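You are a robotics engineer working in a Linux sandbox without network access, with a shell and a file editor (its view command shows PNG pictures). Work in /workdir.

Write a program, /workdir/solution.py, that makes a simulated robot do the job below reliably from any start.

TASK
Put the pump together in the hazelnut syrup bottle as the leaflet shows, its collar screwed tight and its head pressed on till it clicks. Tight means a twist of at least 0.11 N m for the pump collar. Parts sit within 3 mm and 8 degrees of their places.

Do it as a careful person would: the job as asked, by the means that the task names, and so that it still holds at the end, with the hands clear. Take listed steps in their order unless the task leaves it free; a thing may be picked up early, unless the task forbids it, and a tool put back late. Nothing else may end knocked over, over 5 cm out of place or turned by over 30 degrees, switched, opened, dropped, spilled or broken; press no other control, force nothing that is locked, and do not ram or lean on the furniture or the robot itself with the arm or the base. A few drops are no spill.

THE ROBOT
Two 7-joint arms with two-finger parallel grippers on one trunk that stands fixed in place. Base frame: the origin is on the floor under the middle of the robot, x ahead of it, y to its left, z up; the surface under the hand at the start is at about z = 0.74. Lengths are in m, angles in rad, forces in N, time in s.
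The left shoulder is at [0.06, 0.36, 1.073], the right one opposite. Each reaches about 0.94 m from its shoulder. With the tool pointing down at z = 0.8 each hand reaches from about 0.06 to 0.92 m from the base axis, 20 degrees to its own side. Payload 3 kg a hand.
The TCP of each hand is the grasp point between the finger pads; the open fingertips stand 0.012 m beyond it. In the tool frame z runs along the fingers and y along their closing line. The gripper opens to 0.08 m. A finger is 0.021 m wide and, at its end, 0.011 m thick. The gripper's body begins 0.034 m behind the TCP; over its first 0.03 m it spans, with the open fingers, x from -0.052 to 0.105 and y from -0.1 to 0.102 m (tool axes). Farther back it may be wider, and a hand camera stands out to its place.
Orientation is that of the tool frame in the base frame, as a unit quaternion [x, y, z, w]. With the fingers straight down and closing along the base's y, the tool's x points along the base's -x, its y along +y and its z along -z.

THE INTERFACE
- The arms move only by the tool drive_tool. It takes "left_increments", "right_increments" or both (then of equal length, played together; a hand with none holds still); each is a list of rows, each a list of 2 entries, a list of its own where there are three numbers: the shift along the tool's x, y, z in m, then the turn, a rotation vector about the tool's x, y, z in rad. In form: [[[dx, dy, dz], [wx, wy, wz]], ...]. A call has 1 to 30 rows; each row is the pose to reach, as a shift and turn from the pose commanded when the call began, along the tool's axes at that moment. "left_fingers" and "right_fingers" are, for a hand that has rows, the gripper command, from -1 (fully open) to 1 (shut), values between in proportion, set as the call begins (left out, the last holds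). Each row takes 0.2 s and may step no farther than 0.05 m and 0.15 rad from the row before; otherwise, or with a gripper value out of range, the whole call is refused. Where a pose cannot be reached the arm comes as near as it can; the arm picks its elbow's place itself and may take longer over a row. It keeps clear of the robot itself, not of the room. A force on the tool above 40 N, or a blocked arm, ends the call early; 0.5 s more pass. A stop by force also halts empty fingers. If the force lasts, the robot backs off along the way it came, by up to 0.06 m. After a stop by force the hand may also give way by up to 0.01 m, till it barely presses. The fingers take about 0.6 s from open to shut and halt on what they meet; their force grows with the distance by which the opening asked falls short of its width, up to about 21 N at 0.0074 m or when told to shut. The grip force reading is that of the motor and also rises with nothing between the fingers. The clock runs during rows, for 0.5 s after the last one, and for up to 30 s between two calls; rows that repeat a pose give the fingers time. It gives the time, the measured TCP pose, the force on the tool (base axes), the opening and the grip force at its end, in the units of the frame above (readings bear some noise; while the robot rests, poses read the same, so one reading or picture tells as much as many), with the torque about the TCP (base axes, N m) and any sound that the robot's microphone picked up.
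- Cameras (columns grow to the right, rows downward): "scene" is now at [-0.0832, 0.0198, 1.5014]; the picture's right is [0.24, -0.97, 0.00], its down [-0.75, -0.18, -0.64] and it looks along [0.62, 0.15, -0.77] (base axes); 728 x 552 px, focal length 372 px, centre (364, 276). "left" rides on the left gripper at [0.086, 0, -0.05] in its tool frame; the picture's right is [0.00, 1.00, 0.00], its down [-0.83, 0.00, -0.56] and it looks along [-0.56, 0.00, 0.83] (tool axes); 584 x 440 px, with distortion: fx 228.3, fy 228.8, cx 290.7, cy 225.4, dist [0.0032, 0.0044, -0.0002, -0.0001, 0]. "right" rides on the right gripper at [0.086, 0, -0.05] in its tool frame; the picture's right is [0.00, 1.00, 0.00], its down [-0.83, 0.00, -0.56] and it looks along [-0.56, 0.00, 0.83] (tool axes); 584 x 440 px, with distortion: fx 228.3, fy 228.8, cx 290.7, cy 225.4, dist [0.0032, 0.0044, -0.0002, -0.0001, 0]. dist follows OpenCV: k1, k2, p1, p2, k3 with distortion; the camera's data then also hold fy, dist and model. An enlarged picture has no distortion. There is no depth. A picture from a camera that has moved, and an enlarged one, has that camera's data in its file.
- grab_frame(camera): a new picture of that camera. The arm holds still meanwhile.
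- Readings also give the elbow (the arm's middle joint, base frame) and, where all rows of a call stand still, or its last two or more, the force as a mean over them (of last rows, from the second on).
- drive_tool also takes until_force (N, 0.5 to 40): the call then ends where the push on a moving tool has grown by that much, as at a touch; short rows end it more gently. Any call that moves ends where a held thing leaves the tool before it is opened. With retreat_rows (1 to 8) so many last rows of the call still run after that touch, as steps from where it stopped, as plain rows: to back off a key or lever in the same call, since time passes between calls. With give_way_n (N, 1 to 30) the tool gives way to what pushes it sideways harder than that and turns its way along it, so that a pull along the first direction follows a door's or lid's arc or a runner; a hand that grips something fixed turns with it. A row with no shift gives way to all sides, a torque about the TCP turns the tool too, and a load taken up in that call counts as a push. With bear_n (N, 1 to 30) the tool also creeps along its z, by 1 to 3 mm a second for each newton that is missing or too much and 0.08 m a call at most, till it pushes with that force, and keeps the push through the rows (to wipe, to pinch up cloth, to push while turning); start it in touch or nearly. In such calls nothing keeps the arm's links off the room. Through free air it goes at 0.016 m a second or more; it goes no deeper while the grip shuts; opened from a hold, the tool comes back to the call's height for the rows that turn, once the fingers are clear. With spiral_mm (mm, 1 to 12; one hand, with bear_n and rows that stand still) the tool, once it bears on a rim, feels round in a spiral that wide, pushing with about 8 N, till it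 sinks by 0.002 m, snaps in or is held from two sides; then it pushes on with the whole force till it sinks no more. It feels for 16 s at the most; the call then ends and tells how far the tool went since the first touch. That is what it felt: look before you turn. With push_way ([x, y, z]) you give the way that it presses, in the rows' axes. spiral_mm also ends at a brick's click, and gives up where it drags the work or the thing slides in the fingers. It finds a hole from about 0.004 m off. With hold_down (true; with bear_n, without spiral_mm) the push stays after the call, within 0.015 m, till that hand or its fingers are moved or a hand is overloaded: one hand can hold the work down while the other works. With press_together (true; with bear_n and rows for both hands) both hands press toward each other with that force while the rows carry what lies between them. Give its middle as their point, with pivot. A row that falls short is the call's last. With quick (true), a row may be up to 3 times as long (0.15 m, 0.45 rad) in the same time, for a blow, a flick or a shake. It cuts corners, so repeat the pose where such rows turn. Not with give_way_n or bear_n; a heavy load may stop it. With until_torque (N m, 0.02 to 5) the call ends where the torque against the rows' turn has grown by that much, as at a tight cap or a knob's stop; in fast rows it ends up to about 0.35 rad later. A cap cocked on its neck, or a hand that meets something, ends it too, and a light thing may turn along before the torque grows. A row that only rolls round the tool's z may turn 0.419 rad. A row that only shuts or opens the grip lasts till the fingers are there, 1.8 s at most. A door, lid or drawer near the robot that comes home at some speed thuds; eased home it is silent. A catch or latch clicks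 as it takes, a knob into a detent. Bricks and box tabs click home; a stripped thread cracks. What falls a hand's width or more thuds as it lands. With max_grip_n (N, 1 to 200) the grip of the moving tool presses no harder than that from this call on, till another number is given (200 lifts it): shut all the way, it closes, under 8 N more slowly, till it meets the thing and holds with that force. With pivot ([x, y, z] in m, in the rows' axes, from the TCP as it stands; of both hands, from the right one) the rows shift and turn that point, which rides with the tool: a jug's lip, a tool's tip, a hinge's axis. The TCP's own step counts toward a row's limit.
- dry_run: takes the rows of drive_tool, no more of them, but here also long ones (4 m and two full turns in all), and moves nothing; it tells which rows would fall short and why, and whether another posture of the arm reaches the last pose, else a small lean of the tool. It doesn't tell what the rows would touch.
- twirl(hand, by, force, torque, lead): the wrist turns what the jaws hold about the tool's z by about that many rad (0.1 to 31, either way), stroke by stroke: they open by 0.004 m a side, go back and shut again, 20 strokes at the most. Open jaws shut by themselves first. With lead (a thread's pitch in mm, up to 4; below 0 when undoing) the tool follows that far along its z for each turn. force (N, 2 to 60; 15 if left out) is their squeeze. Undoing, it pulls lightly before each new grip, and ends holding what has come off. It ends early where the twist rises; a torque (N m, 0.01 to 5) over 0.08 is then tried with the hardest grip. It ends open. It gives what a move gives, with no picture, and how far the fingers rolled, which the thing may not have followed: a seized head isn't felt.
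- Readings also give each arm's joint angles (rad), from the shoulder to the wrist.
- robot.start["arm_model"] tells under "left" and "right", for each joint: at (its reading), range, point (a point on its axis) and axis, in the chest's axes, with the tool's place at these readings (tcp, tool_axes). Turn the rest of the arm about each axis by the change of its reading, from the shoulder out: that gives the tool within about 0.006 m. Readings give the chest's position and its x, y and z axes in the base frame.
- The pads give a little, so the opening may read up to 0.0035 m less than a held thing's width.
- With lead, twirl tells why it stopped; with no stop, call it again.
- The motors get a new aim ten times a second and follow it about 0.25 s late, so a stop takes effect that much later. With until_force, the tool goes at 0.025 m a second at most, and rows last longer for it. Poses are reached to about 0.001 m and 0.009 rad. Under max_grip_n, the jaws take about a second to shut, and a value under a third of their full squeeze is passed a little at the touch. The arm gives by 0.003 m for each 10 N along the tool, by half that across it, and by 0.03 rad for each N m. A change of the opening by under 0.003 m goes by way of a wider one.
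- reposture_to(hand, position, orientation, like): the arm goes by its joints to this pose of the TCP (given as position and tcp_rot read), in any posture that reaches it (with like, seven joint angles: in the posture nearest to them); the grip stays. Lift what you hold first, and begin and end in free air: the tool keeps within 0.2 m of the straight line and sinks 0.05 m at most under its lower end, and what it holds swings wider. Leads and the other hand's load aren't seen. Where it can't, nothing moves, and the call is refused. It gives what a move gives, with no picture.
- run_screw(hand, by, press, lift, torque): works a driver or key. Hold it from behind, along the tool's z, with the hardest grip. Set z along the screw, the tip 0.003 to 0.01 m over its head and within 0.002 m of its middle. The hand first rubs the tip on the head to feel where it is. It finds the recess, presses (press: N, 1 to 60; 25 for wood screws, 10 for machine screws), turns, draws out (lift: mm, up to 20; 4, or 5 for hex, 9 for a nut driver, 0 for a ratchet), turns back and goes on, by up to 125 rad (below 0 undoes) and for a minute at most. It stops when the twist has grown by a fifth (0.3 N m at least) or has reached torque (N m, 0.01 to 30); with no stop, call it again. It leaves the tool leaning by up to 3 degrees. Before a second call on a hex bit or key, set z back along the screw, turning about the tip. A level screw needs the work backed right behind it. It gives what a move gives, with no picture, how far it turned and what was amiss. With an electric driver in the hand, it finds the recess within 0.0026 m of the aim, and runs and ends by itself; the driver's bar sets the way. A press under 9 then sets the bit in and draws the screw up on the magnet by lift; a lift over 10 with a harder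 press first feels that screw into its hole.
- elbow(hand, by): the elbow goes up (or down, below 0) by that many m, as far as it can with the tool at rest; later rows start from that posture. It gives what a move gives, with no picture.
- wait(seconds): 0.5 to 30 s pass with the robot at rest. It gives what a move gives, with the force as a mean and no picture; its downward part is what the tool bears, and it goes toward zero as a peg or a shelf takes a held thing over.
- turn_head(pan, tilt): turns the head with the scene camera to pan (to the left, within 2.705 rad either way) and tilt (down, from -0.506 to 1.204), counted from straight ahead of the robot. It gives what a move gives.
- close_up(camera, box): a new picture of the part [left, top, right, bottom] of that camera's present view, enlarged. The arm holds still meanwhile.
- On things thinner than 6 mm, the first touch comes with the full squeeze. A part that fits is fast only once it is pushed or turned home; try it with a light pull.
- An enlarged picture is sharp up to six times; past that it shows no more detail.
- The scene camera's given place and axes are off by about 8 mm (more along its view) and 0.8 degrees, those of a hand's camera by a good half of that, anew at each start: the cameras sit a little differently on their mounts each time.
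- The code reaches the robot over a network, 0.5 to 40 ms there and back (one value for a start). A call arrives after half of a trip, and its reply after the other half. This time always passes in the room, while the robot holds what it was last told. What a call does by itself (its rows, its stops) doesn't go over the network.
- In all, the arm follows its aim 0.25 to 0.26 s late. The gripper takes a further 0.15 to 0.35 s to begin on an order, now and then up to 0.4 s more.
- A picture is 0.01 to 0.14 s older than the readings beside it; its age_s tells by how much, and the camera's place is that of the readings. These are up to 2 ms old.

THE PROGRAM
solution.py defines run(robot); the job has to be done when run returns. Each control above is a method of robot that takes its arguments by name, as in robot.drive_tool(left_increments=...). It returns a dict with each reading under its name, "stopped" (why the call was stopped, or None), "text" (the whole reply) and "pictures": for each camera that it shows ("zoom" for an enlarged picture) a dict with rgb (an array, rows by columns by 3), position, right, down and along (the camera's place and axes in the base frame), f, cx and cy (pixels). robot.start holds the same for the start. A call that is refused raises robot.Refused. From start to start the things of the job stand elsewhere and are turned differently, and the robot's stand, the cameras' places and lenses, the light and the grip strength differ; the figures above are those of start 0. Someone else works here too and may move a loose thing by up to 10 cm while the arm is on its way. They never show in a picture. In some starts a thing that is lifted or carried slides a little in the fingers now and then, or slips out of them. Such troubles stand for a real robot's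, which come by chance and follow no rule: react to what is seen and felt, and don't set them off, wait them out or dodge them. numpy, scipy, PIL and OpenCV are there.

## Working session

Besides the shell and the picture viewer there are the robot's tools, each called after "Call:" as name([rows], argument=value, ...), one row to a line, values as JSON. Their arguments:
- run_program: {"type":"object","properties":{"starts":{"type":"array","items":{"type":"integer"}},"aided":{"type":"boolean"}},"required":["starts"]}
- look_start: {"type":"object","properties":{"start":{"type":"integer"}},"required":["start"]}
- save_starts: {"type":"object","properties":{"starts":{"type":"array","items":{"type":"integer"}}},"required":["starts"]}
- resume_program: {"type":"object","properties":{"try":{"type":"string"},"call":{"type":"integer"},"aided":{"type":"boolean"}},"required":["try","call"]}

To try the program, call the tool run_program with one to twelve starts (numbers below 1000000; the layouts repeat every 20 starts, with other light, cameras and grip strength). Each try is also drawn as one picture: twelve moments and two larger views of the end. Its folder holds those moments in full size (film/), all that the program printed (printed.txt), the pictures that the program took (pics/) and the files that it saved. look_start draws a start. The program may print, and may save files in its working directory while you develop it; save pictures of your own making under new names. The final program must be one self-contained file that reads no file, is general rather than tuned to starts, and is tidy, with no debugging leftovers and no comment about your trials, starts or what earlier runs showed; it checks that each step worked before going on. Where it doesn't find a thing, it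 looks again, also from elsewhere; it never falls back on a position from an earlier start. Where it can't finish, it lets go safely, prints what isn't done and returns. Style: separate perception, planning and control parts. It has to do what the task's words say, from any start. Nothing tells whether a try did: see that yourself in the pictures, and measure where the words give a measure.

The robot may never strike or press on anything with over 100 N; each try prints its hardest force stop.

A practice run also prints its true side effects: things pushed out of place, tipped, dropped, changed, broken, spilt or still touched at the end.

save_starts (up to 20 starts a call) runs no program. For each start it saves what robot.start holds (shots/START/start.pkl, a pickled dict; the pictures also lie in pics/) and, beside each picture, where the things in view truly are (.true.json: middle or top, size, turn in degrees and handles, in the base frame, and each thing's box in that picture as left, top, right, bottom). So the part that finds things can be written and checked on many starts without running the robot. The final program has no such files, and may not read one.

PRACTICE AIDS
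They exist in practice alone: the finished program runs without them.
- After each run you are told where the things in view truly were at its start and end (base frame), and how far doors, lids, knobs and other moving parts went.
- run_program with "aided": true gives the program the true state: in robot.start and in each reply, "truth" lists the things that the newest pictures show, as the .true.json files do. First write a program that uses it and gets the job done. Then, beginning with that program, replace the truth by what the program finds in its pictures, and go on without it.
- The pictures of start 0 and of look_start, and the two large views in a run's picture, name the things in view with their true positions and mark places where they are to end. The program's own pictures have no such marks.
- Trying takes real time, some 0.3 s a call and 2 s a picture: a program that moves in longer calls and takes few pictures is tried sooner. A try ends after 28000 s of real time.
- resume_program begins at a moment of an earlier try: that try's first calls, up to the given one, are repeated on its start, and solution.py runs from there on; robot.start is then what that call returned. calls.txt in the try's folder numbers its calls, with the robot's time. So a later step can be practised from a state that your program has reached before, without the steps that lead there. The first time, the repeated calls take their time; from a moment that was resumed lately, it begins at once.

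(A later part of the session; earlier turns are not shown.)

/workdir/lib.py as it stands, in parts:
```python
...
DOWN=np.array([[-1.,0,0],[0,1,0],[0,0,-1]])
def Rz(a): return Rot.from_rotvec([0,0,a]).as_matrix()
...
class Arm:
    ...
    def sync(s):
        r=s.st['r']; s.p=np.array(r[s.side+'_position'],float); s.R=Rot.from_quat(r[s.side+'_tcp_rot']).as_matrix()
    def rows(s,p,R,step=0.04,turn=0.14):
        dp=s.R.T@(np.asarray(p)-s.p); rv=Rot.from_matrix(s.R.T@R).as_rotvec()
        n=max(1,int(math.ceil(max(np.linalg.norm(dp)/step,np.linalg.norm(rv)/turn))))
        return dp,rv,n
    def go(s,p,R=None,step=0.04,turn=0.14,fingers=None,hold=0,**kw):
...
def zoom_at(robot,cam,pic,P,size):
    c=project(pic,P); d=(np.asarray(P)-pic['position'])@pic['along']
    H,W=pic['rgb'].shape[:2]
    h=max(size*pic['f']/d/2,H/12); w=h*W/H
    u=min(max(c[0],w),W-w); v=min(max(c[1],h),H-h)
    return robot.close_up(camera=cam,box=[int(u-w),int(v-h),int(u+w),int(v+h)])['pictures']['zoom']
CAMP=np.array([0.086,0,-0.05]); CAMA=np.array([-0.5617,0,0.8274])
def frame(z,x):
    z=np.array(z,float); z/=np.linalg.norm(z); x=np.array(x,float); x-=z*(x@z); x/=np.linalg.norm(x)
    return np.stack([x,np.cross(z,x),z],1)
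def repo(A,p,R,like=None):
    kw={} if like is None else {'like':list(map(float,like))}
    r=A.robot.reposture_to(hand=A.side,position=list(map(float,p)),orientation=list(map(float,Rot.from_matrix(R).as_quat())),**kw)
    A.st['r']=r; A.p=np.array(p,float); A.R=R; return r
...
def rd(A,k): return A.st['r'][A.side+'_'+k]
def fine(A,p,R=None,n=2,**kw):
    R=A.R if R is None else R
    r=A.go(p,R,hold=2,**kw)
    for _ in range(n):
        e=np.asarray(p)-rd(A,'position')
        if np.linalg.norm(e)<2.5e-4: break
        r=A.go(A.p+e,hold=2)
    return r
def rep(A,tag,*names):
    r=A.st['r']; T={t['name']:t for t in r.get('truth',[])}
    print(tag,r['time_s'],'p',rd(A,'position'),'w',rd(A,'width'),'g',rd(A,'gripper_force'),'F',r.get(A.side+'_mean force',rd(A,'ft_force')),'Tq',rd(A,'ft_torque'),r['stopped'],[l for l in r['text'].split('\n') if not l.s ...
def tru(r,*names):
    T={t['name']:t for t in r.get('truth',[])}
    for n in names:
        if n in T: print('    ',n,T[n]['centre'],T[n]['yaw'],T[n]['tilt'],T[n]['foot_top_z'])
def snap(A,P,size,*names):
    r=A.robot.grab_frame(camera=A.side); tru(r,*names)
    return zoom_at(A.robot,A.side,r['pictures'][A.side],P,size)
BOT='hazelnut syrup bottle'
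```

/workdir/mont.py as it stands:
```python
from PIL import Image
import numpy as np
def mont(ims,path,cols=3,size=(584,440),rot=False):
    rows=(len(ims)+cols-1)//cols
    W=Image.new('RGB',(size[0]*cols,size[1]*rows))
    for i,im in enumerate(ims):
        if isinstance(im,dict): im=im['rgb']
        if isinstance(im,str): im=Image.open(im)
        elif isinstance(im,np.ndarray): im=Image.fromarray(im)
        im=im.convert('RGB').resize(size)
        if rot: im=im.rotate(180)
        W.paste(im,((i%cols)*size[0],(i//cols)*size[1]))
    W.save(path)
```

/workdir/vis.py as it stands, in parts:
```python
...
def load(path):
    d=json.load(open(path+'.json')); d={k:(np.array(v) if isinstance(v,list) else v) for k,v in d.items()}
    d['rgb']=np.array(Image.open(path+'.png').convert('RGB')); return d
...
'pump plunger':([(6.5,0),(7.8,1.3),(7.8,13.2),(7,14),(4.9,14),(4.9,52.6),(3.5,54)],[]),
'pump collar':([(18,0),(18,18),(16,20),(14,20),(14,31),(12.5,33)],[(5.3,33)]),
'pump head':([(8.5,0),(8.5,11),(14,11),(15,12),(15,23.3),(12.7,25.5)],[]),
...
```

```bash
cd /workdir; cat > last.py <<'E'
import sys,glob,os
from mont import mont
d=sorted(glob.glob('runs/*'))[-1] if len(sys.argv)<2 or sys.argv[1]=='-' else glob.glob('runs/'+sys.argv[1]+'*')[0]
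z=sorted(glob.glob(d+'/pics/*zoom.png'))
a=int(sys.argv[2]) if len(sys.argv)>2 else 0
z=z[a:a+20]
print(d,[os.path.basename(p)[:3] for p in z])
if z: mont(z,'pics/a.png',cols=5 if len(z)>12 else 4,size=(390,294),rot=True)
E
python3 last.py; cat $(ls -d runs/* | tail -1)/printed.txt
```

```text
runs/008_start16 ['022', '028', '032', '036', '060', '062', '065', '070', '072', '091', '093', '097', '101', '103']
pre 16.3 p [0.5737, 0.0675, 0.9014] w 0.0401 g 0.1 F [-0.07, -0.03, -0.39] Tq [0.0, -0.01, 0.02] None []
shut 18.8 p [0.5737, 0.0675, 0.9014] w 0.0194 g 42.7 F [0.04, 0.03, -0.03] Tq [0.0, 0.02, -0.01] None []
up 21.0 p [0.5736, 0.0665, 0.9709] w 0.0194 g 43.4 F [0.2, 0.5, -0.4] Tq [0.0, 0.02, 0.0] None []
above 26.4 p [0.4464, -0.1291, 1.0505] w 0.0193 g 43.1 F [0.44, -0.16, 0.05] Tq [0.0, -0.02, 0.0] None []
     pump barrel [0.446, -0.129, 0.974] -91.0 0 [0.901, 1.047]
     hazelnut syrup bottle [0.446, -0.13, 0.812] 107.0 0 [0.74, 0.885]
     hazelnut syrup bottle [0.446, -0.13, 0.812] 107.0 0 [0.74, 0.885]
     pump barrel [0.446, -0.13, 0.885] -90.0 0 [0.812, 0.958]
STOP stopped in row 18 (right hand): the force on the tool changed by as much as was asked; the commanded pose now lies on the row's line, as far along as the tool got
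in 34.5 p [0.4465, -0.1298, 0.904] w 0.0193 g 43.0 F [0.3, 0.4, 0.3] Tq [-0.04, 0.02, 0.04] stopped in row 18 (right hand): the force on the tool changed by as much as was asked; the commanded pose now lies on the row's line, as far along as the tool got ["stopped in row 18 (right hand): the force on the tool changed by as much as was asked; the commanded pose now lies on the row's line, as far along as the tool got"]
     hazelnut syrup bottle [0.446, -0.13, 0.812] 107.0 0 [0.74, 0.885]
     pump barrel [0.446, -0.13, 0.824] -90.0 0 [0.751, 0.897]
open 37.0 p [0.4464, -0.1298, 0.904] w 0.0401 g 0.1 F [-0.24, -0.22, -0.06] Tq [0.01, 0.0, -0.02] None []
     hazelnut syrup bottle [0.446, -0.13, 0.812] 107.0 0 [0.74, 0.885]
     pump barrel [0.446, -0.13, 0.824] -90.0 0 [0.751, 0.897]
pre 49.4 p [0.5226, 0.1664, 0.7739] w 0.0401 g 0.1 F [-0.03, -0.17, -0.1] Tq [-0.02, -0.01, 0.01] None []
shut 53.7 p [0.5226, 0.1664, 0.7739] w 0.0147 g 10.7 F [0.09, 0.02, -0.05] Tq [0.0, -0.02, 0.04] None []
above 65.5 p [0.4466, -0.1301, 0.9327] w 0.0146 g 9.8 F [0.03, -0.04, 0.15] Tq [-0.04, -0.03, 0.0] None []
     pump spring [0.447, -0.13, 0.917] 153.0 1 [0.898, 0.935]
     hazelnut syrup bottle [0.446, -0.13, 0.812] 107.0 0 [0.74, 0.885]
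     hazelnut syrup bottle [0.446, -0.13, 0.812] 107.0 0 [0.74, 0.885]
     pump spring [0.447, -0.13, 0.917] 153.0 1 [0.899, 0.935]
in 67.4 p [0.446, -0.1301, 0.9098] w 0.0146 g 9.9 F [-0.1, -0.6, -0.4] Tq [0.01, 0.02, 0.01] None []
     hazelnut syrup bottle [0.446, -0.13, 0.812] 107.0 0 [0.74, 0.885]
     pump spring [0.446, -0.13, 0.894] 153.0 1 [0.876, 0.912]
open 69.9 p [0.4464, -0.1299, 0.9099] w 0.0394 g 0.1 F [0.03, 0.02, -0.23] Tq [0.04, 0.04, 0.02] None []
     hazelnut syrup bottle [0.446, -0.13, 0.812] 107.0 0 [0.74, 0.885]
     pump spring [0.447, -0.13, 0.861] 153.0 0 [0.843, 0.879]
     pump barrel [0.446, -0.13, 0.824] -90.0 0 [0.751, 0.897]
     pump spring [0.447, -0.13, 0.861] 153.0 0 [0.843, 0.879]
     hazelnut syrup bottle [0.446, -0.13, 0.812] 107.0 0 [0.74, 0.885]
STOP stopped in row 6 (right hand): the force on the tool passed its limit at 40 N (the readings are from after the stop); the commanded pose is now the measured one
STOP stopped in row 3 (right hand): the force on the tool passed its limit at 41 N (the readings are from after the stop); the commanded pose is now the measured one
STOP stopped in row 2 (right hand): the force on the tool passed its limit at 40 N (the readings are from after the stop); the commanded pose is now the measured one
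STOP stopped in row 2 (right hand): the force on the tool passed its limit at 43 N (the readings are from after the stop); the commanded pose is now the measured one
STOP stopped in row 3 (right hand): the force on the tool passed its limit at 40 N (the readings are from after the stop); the commanded pose is now the measured one
pre 85.0 p [0.5074, -0.0442, 0.7897] w 0.0394 g 0.0 F [0.67, 0.28, -0.36] Tq [-0.02, 0.02, -0.02] None ['stops so far: 5, the hardest at 43 N']
shut 87.6 p [0.5074, -0.0443, 0.7897] w 0.0086 g 43.4 F [0.07, 0.05, -0.02] Tq [-0.04, -0.03, 0.01] None ['stops so far: 5, the hardest at 43 N']
above 93.2 p [0.4461, -0.1299, 0.9504] w 0.0086 g 43.4 F [-0.18, 0.19, 0.18] Tq [0.01, 0.05, 0.0] None ['stops so far: 5, the hardest at 43 N']
     pump plunger [0.444, -0.132, 0.929] -153.0 7 [0.9, 0.957]
     hazelnut syrup bottle [0.435, -0.146, 0.812] 111.0 0 [0.74, 0.885]
     hazelnut syrup bottle [0.435, -0.146, 0.812] 111.0 0 [0.74, 0.885]
     pump plunger [0.444, -0.132, 0.929] -153.0 7 [0.9, 0.957]
STOP stopped in row 3 (right hand): the force on the tool changed by as much as was asked; the commanded pose now lies on the row's line, as far along as the tool got
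in 94.6 p [0.4463, -0.1293, 0.9453] w 0.0087 g 43.3 F [0.7, -0.4, -0.4] Tq [0.01, -0.02, -0.01] stopped in row 3 (right hand): the force on the tool changed by as much as was asked; the commanded pose now lies on the row's line, as far along as the tool got ['stops so far: 5, the hardest at 43 N', "stopped in row 3 (right hand): the force on the tool changed by as much as was asked; the commanded pose now lies on the row's line, as far along as the tool got"]
     hazelnut syrup bottle [0.435, -0.146, 0.812] 111.0 0 [0.74, 0.885]
     pump plunger [0.445, -0.132, 0.923] -153.0 7 [0.895, 0.951]
     pump spring [0.435, -0.147, 0.861] 158.0 0 [0.843, 0.879]
open 97.1 p [0.4464, -0.1293, 0.9453] w 0.0397 g 0.0 F [0.0, 0.18, 0.06] Tq [0.01, -0.02, -0.01] None ['stops so far: 5, the hardest at 43 N']
     hazelnut syrup bottle [0.435, -0.146, 0.812] 111.0 0 [0.74, 0.885]
     pump spring [0.435, -0.147, 0.861] 158.0 0 [0.843, 0.879]
     pump barrel [0.435, -0.146, 0.824] -86.0 0 [0.751, 0.897]
     pump plunger [0.473, -0.083, 0.756] 46.0 108 [0.739, 0.772]
     pump spring [0.435, -0.147, 0.861] 158.0 0 [0.843, 0.879]
     hazelnut syrup bottle [0.435, -0.146, 0.812] 111.0 0 [0.74, 0.885]
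```

View /workdir/pics/a.png

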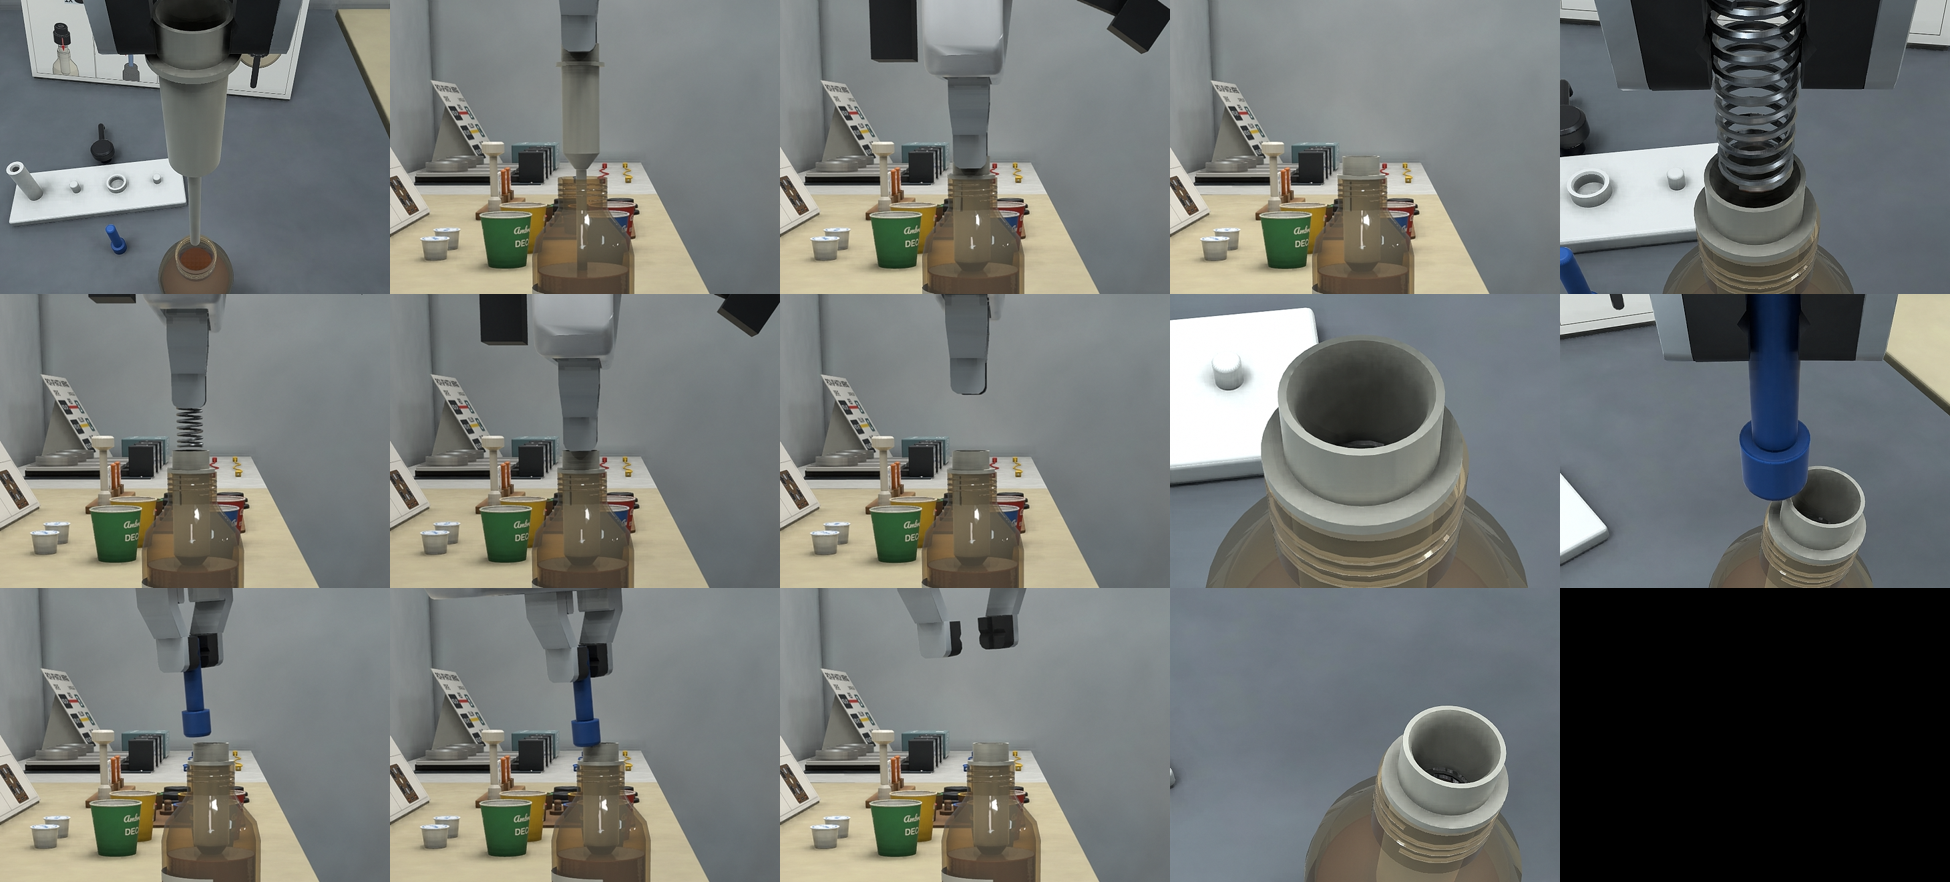

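```bash
cd /workdir; sed -n '56,66p' runs/008_start16/calls.txt
cat > solution.py <<'E'
import sys,os
sys.path.insert(0,'/workdir')
from lib import *
import json
def run(robot):
    st={'r':robot.start}
    T={t['name']:t for t in json.load(open('/workdir/shots/16/pics/000_scene.true.json'))['things']}
    L=Arm(robot,'left',st); R=Arm(robot,'right',st)
    B=np.array([0.4464,-0.1299,0])
    def xy(c,z): return np.r_[c[:2],z]
    W=lambda *n: snap(L,xy(B,0.91),0.1,BOT,*n)
    A=R; Y=Rz(1.57-0.62+3.14-3.14)@DOWN; Y=Rz(-2.2)@DOWN
    A.go(xy(B,1.0))
    c=T['pump plunger']['centre']; Y=Rz(1.0)@DOWN
    Y=Rz(0)@DOWN
    Y=Rz(-0.62-1.57)@DOWN
    Y=Rz(-0.1+0.35)@DOWN
    A.go(xy(c,1.0),Y); fine(A,xy(c,0.82)); fine(A,xy(c,0.79)); rep(A,'pre')
    A.go(A.p,fingers=1,hold=7,max_grip_n=200); rep(A,'shut'); tru(A.robot.grab_frame(camera='right'),'pump plunger')
    A.go(xy(c,1.0)); fine(A,xy(B,0.95)); rep(A,'above'); W('pump plunger')
    A.go(xy(A.p,0.925),step=0.004,until_force=1.5); rep(A,'in'); W('pump plunger','pump spring')
    A.go(A.p,fingers=0,hold=6); rep(A,'open'); A.go(xy(B,0.98)); W('pump spring','pump barrel','pump plunger'); snap(A,xy(B,0.915),0.06,'pump spring',BOT)
    c=T['pump collar']['centre']
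    A.go(xy(B,1.0))
    A.go(xy(c,1.0),DOWN,fingers=-0.4); fine(A,xy(c,0.80)); fine(A,xy(c,0.7725)); rep(A,'pre')
    A.go(A.p,fingers=1,hold=7); rep(A,'shut')
    A.go(xy(c,1.0)); fine(A,xy(B,0.975)); rep(A,'above'); snap(A,A.p-[0,0,0.015],0.06,'pump collar',BOT); W('pump collar')
    A.go(xy(A.p,0.90),step=0.004,until_force=2); rep(A,'in'); W('pump plunger','pump collar')
    r=A.go(A.p,hold=5,bear_n=5); A.sync(); rep(A,'bear'); print(r['text']); W('pump plunger','pump collar')
E
```

```text
56 70.6 s drive_tool
57 70.7 s grab_frame
58 70.7 s close_up
59 70.8 s grab_frame
60 70.8 s close_up
61 71.8 s drive_tool
62 74.7 s drive_tool
63 78.5 s drive_tool
64 80.1 s drive_tool
65 81.1 s drive_tool
66 82.0 s drive_tool
```

Call:
resume_program(try="008_start16", call=60, aided=true)

```text
start 16: the program ran to its end; ended at 120 s after 48 calls; force stops 0; side effects: pump collar is still touched; picture: runs/009_start16/film.png
truly, at the start (base frame, m): hazelnut syrup bottle middle [0.446, -0.13, 0.812], turned 107.0 degrees; pump barrel middle [0.574, 0.067, 0.825], turned -82.0 degrees; pump spring middle [0.523, 0.167, 0.758], turned 176.0 degrees; pump plunger middle [0.508, -0.044, 0.767], turned -127.0 degrees; pump collar middle [0.415, 0.007, 0.756], turned 35.0 degrees; pump head middle [0.658, -0.003, 0.753], turned 102.0 degrees; drying stand middle [0.585, -0.01, 0.773], turned -82.0 degrees; pump leaflet middle [0.876, -0.081, 0.873], turned -98.0 degrees
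truly, at the end (base frame, m): hazelnut syrup bottle middle [0.446, -0.13, 0.813], turned 107.0 degrees; pump barrel middle [0.446, -0.129, 0.824], turned -90.0 degrees; pump plunger middle [0.447, -0.13, 0.906], turned -131.0 degrees; pump collar middle [0.446, -0.13, 0.897], turned 34.0 degrees; pump head middle [0.658, -0.003, 0.753], turned 102.0 degrees; drying stand middle [0.585, -0.01, 0.773], turned -82.0 degrees; worn burr middle [0.46, 0.46, 0.752], turned -70.0 degrees; scrap tray middle [0.61, 0.46, 0.754], turned -90.0 degrees; bean funnel middle [0.53, 0.63, 0.873], turned -90.0 degrees; pump leaflet middle [0.876, -0.081, 0.873], turned -98.0 degrees
.02] None []
shut 108.4 p [0.4151, 0.0072, 0.7731] w 0.0275 g 42.9 F [0.02, -0.14, -0.04] Tq [0.01, 0.01, 0.0] None []
above 114.2 p [0.4461, -0.1305, 0.9747] w 0.0275 g 42.7 F [-0.15, -0.33, -0.17] Tq [0.01, -0.03, 0.0] None []
     pump collar [0.446, -0.13, 0.958] 34.0 1 [0.942, 0.975]
     hazelnut syrup bottle [0.446, -0.13, 0.812] 107.0 0 [0.74, 0.885]
     hazelnut syrup bottle [0.446, -0.13, 0.812] 107.0 0 [0.74, 0.885]
     pump collar [0.446, -0.13, 0.958] 34.0 1 [0.942, 0.975]
STOP stopped in row 17 (right hand): the force on the tool changed by as much as was asked; the commanded pose now lies on the row's line, as far along as the tool got
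in 118.5 p [0.4455, -0.1304, 0.9129] w 0.0275 g 43.1 F [0.1, 0.6, -0.1] Tq [-0.03, 0.01, -0.01] stopped in row 17 (right hand): the force on the tool changed by as much as was asked; the commanded pose now lies on the row's line, as far along as the tool got ["stopped in row 17 (right hand): the force on the tool changed by as much as was asked; the commanded pose now lies on the row's line, as far along as the tool got"]
     hazelnut syrup bottle [0.446, -0.13, 0.813] 107.0 0 [0.74, 0.885]
     pump plunger [0.446, -0.13, 0.906] -131.0 0 [0.879, 0.933]
     pump collar [0.446, -0.13, 0.897] 34.0 0 [0.88, 0.913]
bear 120.3 p [0.4459, -0.1298, 0.9128] w 0.0275 g 42.7 F [-1.27, 0.31, 4.67] Tq [-0.21, 0.07, 0.02] None []
time_s: 120.3
left_position: [0.4251, 0.3003, 0.9499]
left_tcp_rot: [0.658, 0.659, -0.257, 0.259]
left_ft_force: [0.1, -0.3, -0.6]
left_mean force: [-0.07, -0.16, -0.08]
left_ft_torque: [0.04, 0.04, 0.02]
left_width: 0.08
left_gripper_force: 0.1
left_joint angles: [0.981, -0.565, -1.15, 2.789, 0.363, 0.707, -1.941]
left_elbow: [0.0436, 0.5215, 1.3581]
right_position: [0.4459, -0.1298, 0.9128]
right_tcp_rot: [0.001, 1.0, -0.003, -0.001]
right_ft_force: [-1.2, -0.3, 4.8]
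right_mean force: [-1.27, 0.31, 4.67]
right_ft_torque: [-0.21, 0.07, 0.02]
right_width: 0.0275
right_gripper_force: 42.7
right_joint angles: [0.278, -0.017, 0.262, 2.559, 0.002, 0.604, 0.538]
right_elbow: [0.1258, -0.3171, 1.3914]
right joints allow a turn about the tool's z of: [1.396, -4.189]
chest position: [-0.0001, -0.0001, 1.0731]
chest axes: [[1.0, 0.0, 0.0001], [0.0, 1.0, 0.0], [-0.0001, 0.0, 1.0]]
head pan, tilt: [0.012, 0.873]
     hazelnut syrup bottle [0.446, -0.13, 0.813] 107.0 0 [0.74, 0.885]
     pump plunger [0.447, -0.13, 0.906] -131.0 0 [0.879, 0.933]
     pump collar [0.446, -0.13, 0.897] 34.0 0 [0.88, 0.913]
```

```bash
cd /workdir; python3 last.py; cat $(ls -d runs/* | tail -1)/printed.txt | cut -c1-250 | grep -v "^left\|^chest"| head -30; tail -3 $(ls -d runs/* | tail -1)/calls.txt
```

```text
runs/009_start16 ['073', '092', '096', '100', '102', '120', '122', '126', '129']
pre 81.9 p [0.5086, -0.0437, 0.7903] w 0.0398 g 0.0 F [-0.08, 0.07, 0.28] Tq [-0.01, -0.04, -0.05] None []
shut 84.5 p [0.5086, -0.0437, 0.7903] w 0.0089 g 43.1 F [-0.07, 0.06, 0.12] Tq [0.0, 0.01, -0.01] None []
     pump plunger [0.508, -0.044, 0.767] -127.0 0 [0.74, 0.794]
above 90.1 p [0.4462, -0.1304, 0.9503] w 0.0089 g 42.9 F [0.17, 0.1, -0.34] Tq [0.01, -0.03, 0.01] None []
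     hazelnut syrup bottle [0.446, -0.13, 0.812] 107.0 0 [0.74, 0.885]
     pump plunger [0.446, -0.131, 0.927] -131.0 0 [0.9, 0.954]
STOP stopped in row 7 (right hand): the force on the tool changed by as much as was asked; the commanded pose now lies on the row's line, as far along as the tool got
in 92.3 p [0.4469, -0.1298, 0.9298] w 0.0089 g 42.7 F [0.1, 0.0, -0.1] Tq [-0.01, 0.02, -0.02] stopped in row 7 (right hand): the force on the tool changed by as much as was asked; the commanded pose now lies on the row's line, as far along as the to
     hazelnut syrup bottle [0.446, -0.13, 0.812] 107.0 0 [0.74, 0.885]
     pump plunger [0.446, -0.13, 0.906] -131.0 0 [0.879, 0.933]
     pump spring [0.446, -0.13, 0.861] 170.0 0 [0.843, 0.879]
open 94.7 p [0.4469, -0.1297, 0.9298] w 0.0395 g 0.1 F [0.08, 0.08, -0.04] Tq [0.0, -0.01, 0.02] None []
     hazelnut syrup bottle [0.446, -0.13, 0.812] 107.0 0 [0.74, 0.885]
     pump spring [0.446, -0.13, 0.861] 170.0 0 [0.843, 0.879]
     pump barrel [0.446, -0.13, 0.824] -90.0 0 [0.751, 0.897]
     pump plunger [0.446, -0.13, 0.906] -131.0 0 [0.879, 0.933]
     pump spring [0.446, -0.13, 0.861] 170.0 0 [0.843, 0.879]
     hazelnut syrup bottle [0.446, -0.13, 0.812] 107.0 0 [0.74, 0.885]
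pre 105.7 p [0.4151, 0.0073, 0.773] w 0.0558 g 0.2 F [0.27, -0.02, 0.23] Tq [0.0, 0.02, 0.02] None []
shut 108.4 p [0.4151, 0.0072, 0.7731] w 0.0275 g 42.9 F [0.02, -0.14, -0.04] Tq [0.01, 0.01, 0.0] None []
above 114.2 p [0.4461, -0.1305, 0.9747] w 0.0275 g 42.7 F [-0.15, -0.33, -0.17] Tq [0.01, -0.03, 0.0] None []
     pump collar [0.446, -0.13, 0.958] 34.0 1 [0.942, 0.975]
     hazelnut syrup bottle [0.446, -0.13, 0.812] 107.0 0 [0.74, 0.885]
     hazelnut syrup bottle [0.446, -0.13, 0.812] 107.0 0 [0.74, 0.885]
     pump collar [0.446, -0.13, 0.958] 34.0 1 [0.942, 0.975]
STOP stopped in row 17 (right hand): the force on the tool changed by as much as was asked; the commanded pose now lies on the row's line, as far along as the tool got
in 118.5 p [0.4455, -0.1304, 0.9129] w 0.0275 g 43.1 F [0.1, 0.6, -0.1] Tq [-0.03, 0.01, -0.01] stopped in row 17 (right hand): the force on the tool changed by as much as was asked; the commanded pose now lies on the row's line, as far along as the 
     hazelnut syrup bottle [0.446, -0.13, 0.813] 107.0 0 [0.74, 0.885]
     pump plunger [0.446, -0.13, 0.906] -131.0 0 [0.879, 0.933]
     pump collar [0.446, -0.13, 0.897] 34.0 0 [0.88, 0.913]
106 120.3 s drive_tool
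107 120.4 s grab_frame
108 120.4 s close_up
```

View /workdir/pics/a.png

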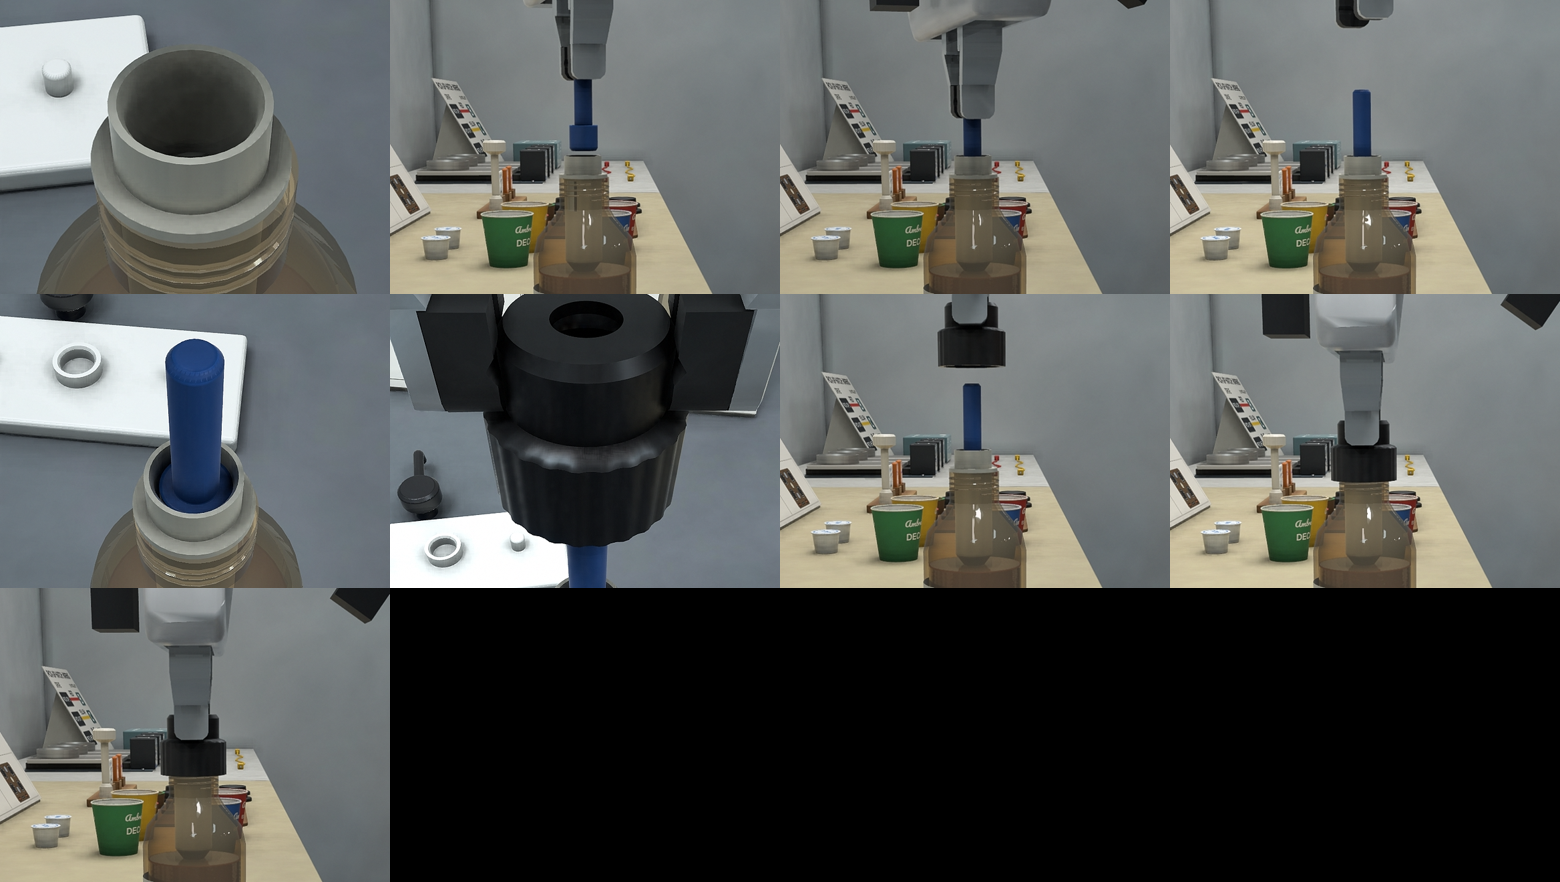

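```bash
cd /workdir; cat > solution.py <<'E'
import sys,os
sys.path.insert(0,'/workdir')
from lib import *
import json
def run(robot):
    st={'r':robot.start}
    L=Arm(robot,'left',st); R=Arm(robot,'right',st); A=R
    def look(): tru(robot.grab_frame(camera='left'),BOT,'pump collar','pump plunger')
    for i in range(10):
        r=robot.twirl(hand='right',by=2.0,lead=3.0,force=20); st['r']=r; rep(A,'twirl'); look()
    A.sync(); snap(L,[0.446,-0.13,0.9],0.1)
E
```

```text
(no output)
```

Call:
resume_program(try="009_start16", call=108, aided=true)

```text
start 16: the program ran to its end; ended at 338 s after 22 calls; force stops 0; side effects: none; picture: runs/010_start16/film.png
truly, at the start (base frame, m): hazelnut syrup bottle middle [0.446, -0.13, 0.812], turned 107.0 degrees; pump barrel middle [0.574, 0.067, 0.825], turned -82.0 degrees; pump spring middle [0.523, 0.167, 0.758], turned 176.0 degrees; pump plunger middle [0.508, -0.044, 0.767], turned -127.0 degrees; pump collar middle [0.415, 0.007, 0.756], turned 35.0 degrees; pump head middle [0.658, -0.003, 0.753], turned 102.0 degrees; drying stand middle [0.585, -0.01, 0.773], turned -82.0 degrees; pump leaflet middle [0.876, -0.081, 0.873], turned -98.0 degrees
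truly, at the end (base frame, m): hazelnut syrup bottle middle [0.445, -0.132, 0.812], turned 23.0 degrees; pump barrel middle [0.445, -0.132, 0.824], turned -175.0 degrees; pump plunger middle [0.445, -0.132, 0.906], turned 150.0 degrees; pump collar middle [0.445, -0.132, 0.888], turned -29.0 degrees; pump head middle [0.658, -0.003, 0.753], turned 102.0 degrees; drying stand middle [0.585, -0.01, 0.773], turned -82.0 degrees; worn burr middle [0.46, 0.46, 0.752], turned -70.0 degrees; scrap tray middle [0.61, 0.46, 0.754], turned -90.0 degrees; bean funnel middle [0.53, 0.63, 0.873], turned -90.0 degrees; pump leaflet middle [0.876, -0.081, 0.873], turned -98.0 degrees
 [0.445, -0.13, 0.894] 49.0 0 [0.877, 0.91]
     pump plunger [0.445, -0.13, 0.906] -137.0 0 [0.879, 0.933]
twirl 204.1 p [0.4455, -0.13, 0.9089] w 0.0427 g 0.1 F [-0.1, 0.13, 0.1] Tq [0.0, 0.02, -0.01] None ['fingers rolled: 2.007', 'strokes: 2']
     hazelnut syrup bottle [0.445, -0.13, 0.812] 96.0 0 [0.74, 0.885]
     pump collar [0.445, -0.13, 0.893] -66.0 0 [0.876, 0.909]
     pump plunger [0.445, -0.13, 0.906] -141.0 0 [0.879, 0.933]
twirl 226.9 p [0.445, -0.1305, 0.9081] w 0.0427 g 0.1 F [0.13, 0.11, -0.19] Tq [0.0, -0.02, -0.01] None ['fingers rolled: 2.007', 'strokes: 3']
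     hazelnut syrup bottle [0.446, -0.131, 0.812] 84.0 0 [0.74, 0.885]
     pump collar [0.446, -0.131, 0.892] 180.0 0 [0.875, 0.908]
     pump plunger [0.446, -0.131, 0.906] -152.0 0 [0.879, 0.933]
twirl 250.3 p [0.4448, -0.1311, 0.9072] w 0.0427 g 0.1 F [-0.19, 0.05, -0.14] Tq [0.0, 0.02, -0.03] None ['fingers rolled: 2.007', 'strokes: 3']
     hazelnut syrup bottle [0.445, -0.132, 0.812] 74.0 0 [0.74, 0.885]
     pump collar [0.445, -0.132, 0.891] 66.0 0 [0.875, 0.908]
     pump plunger [0.445, -0.131, 0.906] -161.0 0 [0.879, 0.933]
twirl 273.8 p [0.4447, -0.1311, 0.9069] w 0.0427 g 0.0 F [-0.02, 0.03, -0.12] Tq [0.05, -0.02, -0.01] None ['fingers rolled: 2.007', 'strokes: 3']
     hazelnut syrup bottle [0.446, -0.131, 0.812] 69.0 0 [0.74, 0.885]
     pump collar [0.446, -0.131, 0.89] -48.0 0 [0.874, 0.907]
     pump plunger [0.446, -0.131, 0.906] -165.0 0 [0.879, 0.933]
twirl 298.0 p [0.4438, -0.1314, 0.9064] w 0.0427 g 0.0 F [0.11, -0.11, -0.11] Tq [0.0, 0.0, -0.01] None ['fingers rolled: 2.007', 'strokes: 3']
     hazelnut syrup bottle [0.446, -0.132, 0.812] 66.0 0 [0.74, 0.885]
     pump collar [0.446, -0.132, 0.889] -161.0 0 [0.873, 0.906]
     pump plunger [0.446, -0.131, 0.906] -168.0 0 [0.879, 0.933]
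twirl 321.4 p [0.4441, -0.1317, 0.9059] w 0.0427 g 0.1 F [-0.04, -0.13, 0.07] Tq [0.0, -0.01, 0.0] None ['fingers rolled: 2.007', 'strokes: 3']
     hazelnut syrup bottle [0.446, -0.133, 0.812] 51.0 0 [0.74, 0.885]
     pump collar [0.446, -0.133, 0.888] 85.0 0 [0.872, 0.905]
     pump plunger [0.447, -0.133, 0.906] 179.0 0 [0.879, 0.933]
twirl 337.3 p [0.4441, -0.1305, 0.9056] w 0.0427 g 0.0 F [0.01, 0.09, -0.2] Tq [0.0, -0.03, 0.0] None ['fingers rolled: 2.007', 'strokes: 2']
     hazelnut syrup bottle [0.445, -0.132, 0.812] 23.0 0 [0.74, 0.885]
     pump collar [0.445, -0.132, 0.888] -29.0 0 [0.871, 0.904]
     pump plunger [0.445, -0.132, 0.906] 150.0 0 [0.879, 0.933]
```

```bash
cd /workdir; cat $(ls -d runs/* | tail -1)/printed.txt | cut -c1-450 | head -24
```

```text
twirl 135.2 p [0.4458, -0.1299, 0.9116] w 0.0429 g 0.1 F [-0.05, -0.25, 0.04] Tq [0.03, 0.0, -0.01] None ['fingers rolled: 2.007', 'strokes: 2']
     hazelnut syrup bottle [0.446, -0.13, 0.812] 107.0 0 [0.74, 0.885]
     pump collar [0.446, -0.13, 0.896] -81.0 0 [0.879, 0.912]
     pump plunger [0.446, -0.13, 0.906] -131.0 0 [0.879, 0.933]
twirl 158.3 p [0.4455, -0.1301, 0.9107] w 0.0436 g 0.1 F [0.24, 0.08, 0.12] Tq [-0.02, -0.03, -0.02] None ['fingers rolled: 2.007', 'strokes: 2']
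     hazelnut syrup bottle [0.446, -0.13, 0.812] 106.0 0 [0.74, 0.885]
     pump collar [0.446, -0.13, 0.895] 164.0 0 [0.878, 0.911]
     pump plunger [0.446, -0.131, 0.906] -132.0 0 [0.879, 0.933]
twirl 181.2 p [0.4456, -0.1302, 0.91] w 0.0427 g 0.2 F [0.16, -0.28, -0.33] Tq [0.02, -0.01, 0.02] None ['fingers rolled: 2.007', 'strokes: 2']
     hazelnut syrup bottle [0.445, -0.13, 0.812] 100.0 0 [0.74, 0.885]
     pump collar [0.445, -0.13, 0.894] 49.0 0 [0.877, 0.91]
     pump plunger [0.445, -0.13, 0.906] -137.0 0 [0.879, 0.933]
twirl 204.1 p [0.4455, -0.13, 0.9089] w 0.0427 g 0.1 F [-0.1, 0.13, 0.1] Tq [0.0, 0.02, -0.01] None ['fingers rolled: 2.007', 'strokes: 2']
     hazelnut syrup bottle [0.445, -0.13, 0.812] 96.0 0 [0.74, 0.885]
     pump collar [0.445, -0.13, 0.893] -66.0 0 [0.876, 0.909]
     pump plunger [0.445, -0.13, 0.906] -141.0 0 [0.879, 0.933]
twirl 226.9 p [0.445, -0.1305, 0.9081] w 0.0427 g 0.1 F [0.13, 0.11, -0.19] Tq [0.0, -0.02, -0.01] None ['fingers rolled: 2.007', 'strokes: 3']
     hazelnut syrup bottle [0.446, -0.131, 0.812] 84.0 0 [0.74, 0.885]
     pump collar [0.446, -0.131, 0.892] 180.0 0 [0.875, 0.908]
     pump plunger [0.446, -0.131, 0.906] -152.0 0 [0.879, 0.933]
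twirl 250.3 p [0.4448, -0.1311, 0.9072] w 0.0427 g 0.1 F [-0.19, 0.05, -0.14] Tq [0.0, 0.02, -0.03] None ['fingers rolled: 2.007', 'strokes: 3']
     hazelnut syrup bottle [0.445, -0.132, 0.812] 74.0 0 [0.74, 0.885]
     pump collar [0.445, -0.132, 0.891] 66.0 0 [0.875, 0.908]
     pump plunger [0.445, -0.131, 0.906] -161.0 0 [0.879, 0.933]
```

```bash
cd /workdir; cat > solution.py <<'E'
import sys,os
sys.path.insert(0,'/workdir')
from lib import *
import json
def run(robot):
    st={'r':robot.start}
    L=Arm(robot,'left',st); R=Arm(robot,'right',st); A=R
    def look(): tru(robot.grab_frame(camera='scene'),BOT,'pump collar','pump plunger')
    B=np.array([0.446,-0.13,0.808])
    d=np.array([0.5,-0.866,0])
    for x in ([0,0,1],[0,0,-1]):
        Rh=frame(d,x); dp,rv,n=L.rows(B-0.12*d+[0,0,0.12],Rh)
        print(robot.dry_run(left_increments=[[list(dp),list(rv)]])['text'])
    Rh=frame(d,[0,0,1])
    r=repo(L,B-0.15*d+[0,0,0.15],Rh); print(r['left_joint angles'],r['left_elbow'])
    L.go(B-0.10*d,Rh,step=0.02); rep(L,'low'); print(rd(L,'joint angles'),rd(L,'elbow'))
    fine(L,B-0.003*d,step=0.01); rep(L,'at'); look()
    L.go(L.p,fingers=1,hold=7); rep(L,'held'); look()
    pic=robot.grab_frame(camera='scene')['pictures']['scene']; zoom_at(robot,'scene',pic,B+[0,0,0.05],0.3)
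    robot.grab_frame(camera='left')
    for i in range(3):
        r=robot.twirl(hand='right',by=12.0,lead=3.0,force=20,torque=0.16); st['r']=r; rep(A,'twirl'); rep(L,'  L'); look()
E
```

```text
(no output)
```

Call:
resume_program(try="009_start16", call=108, aided=true)

```text
start 16: the program ran to its end; ended at 290 s after 19 calls; force stops 0; side effects: none; picture: runs/011_start16/film.png
truly, at the start (base frame, m): hazelnut syrup bottle middle [0.446, -0.13, 0.812], turned 107.0 degrees; pump barrel middle [0.574, 0.067, 0.825], turned -82.0 degrees; pump spring middle [0.523, 0.167, 0.758], turned 176.0 degrees; pump plunger middle [0.508, -0.044, 0.767], turned -127.0 degrees; pump collar middle [0.415, 0.007, 0.756], turned 35.0 degrees; pump head middle [0.658, -0.003, 0.753], turned 102.0 degrees; drying stand middle [0.585, -0.01, 0.773], turned -82.0 degrees; pump leaflet middle [0.876, -0.081, 0.873], turned -98.0 degrees
truly, at the end (base frame, m): hazelnut syrup bottle middle [0.444, -0.123, 0.812], turned -178.0 degrees; pump barrel middle [0.444, -0.123, 0.824], turned -16.0 degrees; pump plunger middle [0.444, -0.123, 0.906], turned -55.0 degrees; pump collar middle [0.444, -0.123, 0.888], turned 127.0 degrees; pump head middle [0.658, -0.003, 0.753], turned 102.0 degrees; drying stand middle [0.585, -0.01, 0.773], turned -82.0 degrees; pump leaflet middle [0.876, -0.081, 0.873], turned -98.0 degrees
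ocked; the commanded pose is now the measured one
at 129.1 p [0.3965, -0.0424, 0.8312] w 0.08 g 0.1 F [0.5, -1.5, 0.5] Tq [-0.02, -0.01, 0.02] stopped in row 2 (left hand): the arm was blocked; the commanded pose is now the measured one ['the left forearm leant on something, up to 17 N', 'stops so far: 4', 'stopped in row 2 (left hand): the arm was blocked; the commanded pose is now the measured one']
     hazelnut syrup bottle [0.446, -0.13, 0.813] 107.0 0 [0.74, 0.885]
     pump collar [0.446, -0.13, 0.897] 33.0 0 [0.88, 0.913]
     pump plunger [0.447, -0.13, 0.906] -132.0 0 [0.879, 0.933]
held 132.1 p [0.3964, -0.0424, 0.8313] w 0.0001 g 33.3 F [-0.02, -0.19, -0.08] Tq [0.01, -0.01, 0.03] None ['stops so far: 4']
     hazelnut syrup bottle [0.446, -0.13, 0.813] 106.0 0 [0.74, 0.885]
     pump collar [0.446, -0.13, 0.897] 33.0 0 [0.88, 0.913]
     pump plunger [0.447, -0.13, 0.906] -132.0 0 [0.879, 0.933]
twirl 184.0 p [0.445, -0.1291, 0.9072] w 0.0426 g 0.0 F [0.0, 0.11, -0.08] Tq [-0.02, 0.05, -0.02] None ['stops so far: 4', 'fingers rolled: 12.008', 'strokes: 5']
  L 184.0 p [0.3965, -0.0425, 0.8313] w 0.0001 g 33.4 F [-0.03, 0.12, -0.2] Tq [0.02, -0.01, 0.0] None ['stops so far: 4', 'fingers rolled: 12.008', 'strokes: 5']
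     hazelnut syrup bottle [0.446, -0.128, 0.812] -31.0 0 [0.74, 0.885]
     pump collar [0.446, -0.128, 0.892] 63.0 0 [0.875, 0.908]
     pump plunger [0.446, -0.128, 0.906] 91.0 0 [0.879, 0.933]
twirl 237.0 p [0.4439, -0.13, 0.9024] w 0.0426 g 0.0 F [-0.06, -0.26, 0.0] Tq [-0.01, 0.02, -0.01] None ['stops so far: 4', 'fingers rolled: 12.008', 'strokes: 6']
  L 237.0 p [0.3965, -0.0424, 0.8313] w 0.0001 g 32.5 F [-0.05, -0.07, 0.05] Tq [0.03, -0.01, -0.04] None ['stops so far: 4', 'fingers rolled: 12.008', 'strokes: 6']
     hazelnut syrup bottle [0.446, -0.126, 0.812] 145.0 0 [0.74, 0.885]
     pump collar [0.446, -0.126, 0.888] 95.0 0 [0.871, 0.904]
     pump plunger [0.446, -0.127, 0.906] -93.0 0 [0.879, 0.933]
twirl 290.3 p [0.4452, -0.1281, 0.9026] w 0.0426 g 0.1 F [-0.08, 0.09, -0.2] Tq [0.03, 0.0, 0.0] None ['stops so far: 4', 'fingers rolled: 12.008', 'strokes: 6']
  L 290.3 p [0.3965, -0.0424, 0.8313] w 0.0001 g 33.3 F [0.01, -0.01, -0.03] Tq [0.01, 0.0, -0.01] None ['stops so far: 4', 'fingers rolled: 12.008', 'strokes: 6']
     hazelnut syrup bottle [0.444, -0.123, 0.812] -178.0 0 [0.74, 0.885]
     pump collar [0.444, -0.123, 0.888] 127.0 0 [0.871, 0.904]
     pump plunger [0.444, -0.123, 0.906] -55.0 0 [0.879, 0.933]
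```

```bash
cd /workdir; d=$(ls -d runs/* | tail -1); cat $d/printed.txt | cut -c1-550 | head -24; python3 -c "
from mont import *
import glob
mont([sorted(glob.glob('$d/pics/*zoom.png'))[-1],sorted(glob.glob('$d/pics/*left.png'))[-1],sorted(glob.glob('$d/pics/*scene.png'))[-1]],'pics/a.png')"
```

```text
left hand would fall short: row 1 (row 1: joint 5, 7 at its end (1 is at the shoulder); short by 0.132 m and 1.187 rad; another posture of the arm reaches the last pose)
every row is in reach
[2.07, -1.506, -1.847, 2.69, 2.651, 0.606, -1.248] [0.2826, 0.6015, 1.0711]
STOP stopped in row 8 (left hand): the arm was blocked (forearm on something outside); the commanded pose is now the measured one
low 126.6 p [0.3921, -0.0376, 0.8315] w 0.08 g 0.1 F [-0.5, -0.3, 0.2] Tq [-0.02, 0.01, 0.03] stopped in row 8 (left hand): the arm was blocked (forearm on something outside); the commanded pose is now the measured one ['the left forearm leant on something, up to 32 N', 'stops so far: 1', 'stopped in row 8 (left hand): the arm was blocked (forearm on something outside); the commanded pose is now the measured one']
[2.382, -1.484, -2.115, 2.459, 2.314, 0.803, -0.984] [0.3381, 0.5259, 1.0572]
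STOP stopped in row 2 (left hand): the arm was blocked (forearm on something outside); the commanded pose is now the measured one
STOP stopped in row 2 (left hand): the arm was blocked; the commanded pose is now the measured one
STOP stopped in row 2 (left hand): the arm was blocked; the commanded pose is now the measured one
at 129.1 p [0.3965, -0.0424, 0.8312] w 0.08 g 0.1 F [0.5, -1.5, 0.5] Tq [-0.02, -0.01, 0.02] stopped in row 2 (left hand): the arm was blocked; the commanded pose is now the measured one ['the left forearm leant on something, up to 17 N', 'stops so far: 4', 'stopped in row 2 (left hand): the arm was blocked; the commanded pose is now the measured one']
     hazelnut syrup bottle [0.446, -0.13, 0.813] 107.0 0 [0.74, 0.885]
     pump collar [0.446, -0.13, 0.897] 33.0 0 [0.88, 0.913]
     pump plunger [0.447, -0.13, 0.906] -132.0 0 [0.879, 0.933]
held 132.1 p [0.3964, -0.0424, 0.8313] w 0.0001 g 33.3 F [-0.02, -0.19, -0.08] Tq [0.01, -0.01, 0.03] None ['stops so far: 4']
     hazelnut syrup bottle [0.446, -0.13, 0.813] 106.0 0 [0.74, 0.885]
     pump collar [0.446, -0.13, 0.897] 33.0 0 [0.88, 0.913]
     pump plunger [0.447, -0.13, 0.906] -132.0 0 [0.879, 0.933]
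twirl 184.0 p [0.445, -0.1291, 0.9072] w 0.0426 g 0.0 F [0.0, 0.11, -0.08] Tq [-0.02, 0.05, -0.02] None ['stops so far: 4', 'fingers rolled: 12.008', 'strokes: 5']
  L 184.0 p [0.3965, -0.0425, 0.8313] w 0.0001 g 33.4 F [-0.03, 0.12, -0.2] Tq [0.02, -0.01, 0.0] None ['stops so far: 4', 'fingers rolled: 12.008', 'strokes: 5']
     hazelnut syrup bottle [0.446, -0.128, 0.812] -31.0 0 [0.74, 0.885]
     pump collar [0.446, -0.128, 0.892] 63.0 0 [0.875, 0.908]
     pump plunger [0.446, -0.128, 0.906] 91.0 0 [0.879, 0.933]
twirl 237.0 p [0.4439, -0.13, 0.9024] w 0.0426 g 0.0 F [-0.06, -0.26, 0.0] Tq [-0.01, 0.02, -0.01] None ['stops so far: 4', 'fingers rolled: 12.008', 'strokes: 6']
  L 237.0 p [0.3965, -0.0424, 0.8313] w 0.0001 g 32.5 F [-0.05, -0.07, 0.05] Tq [0.03, -0.01, -0.04] None ['stops so far: 4', 'fingers rolled: 12.008', 'strokes: 6']
```

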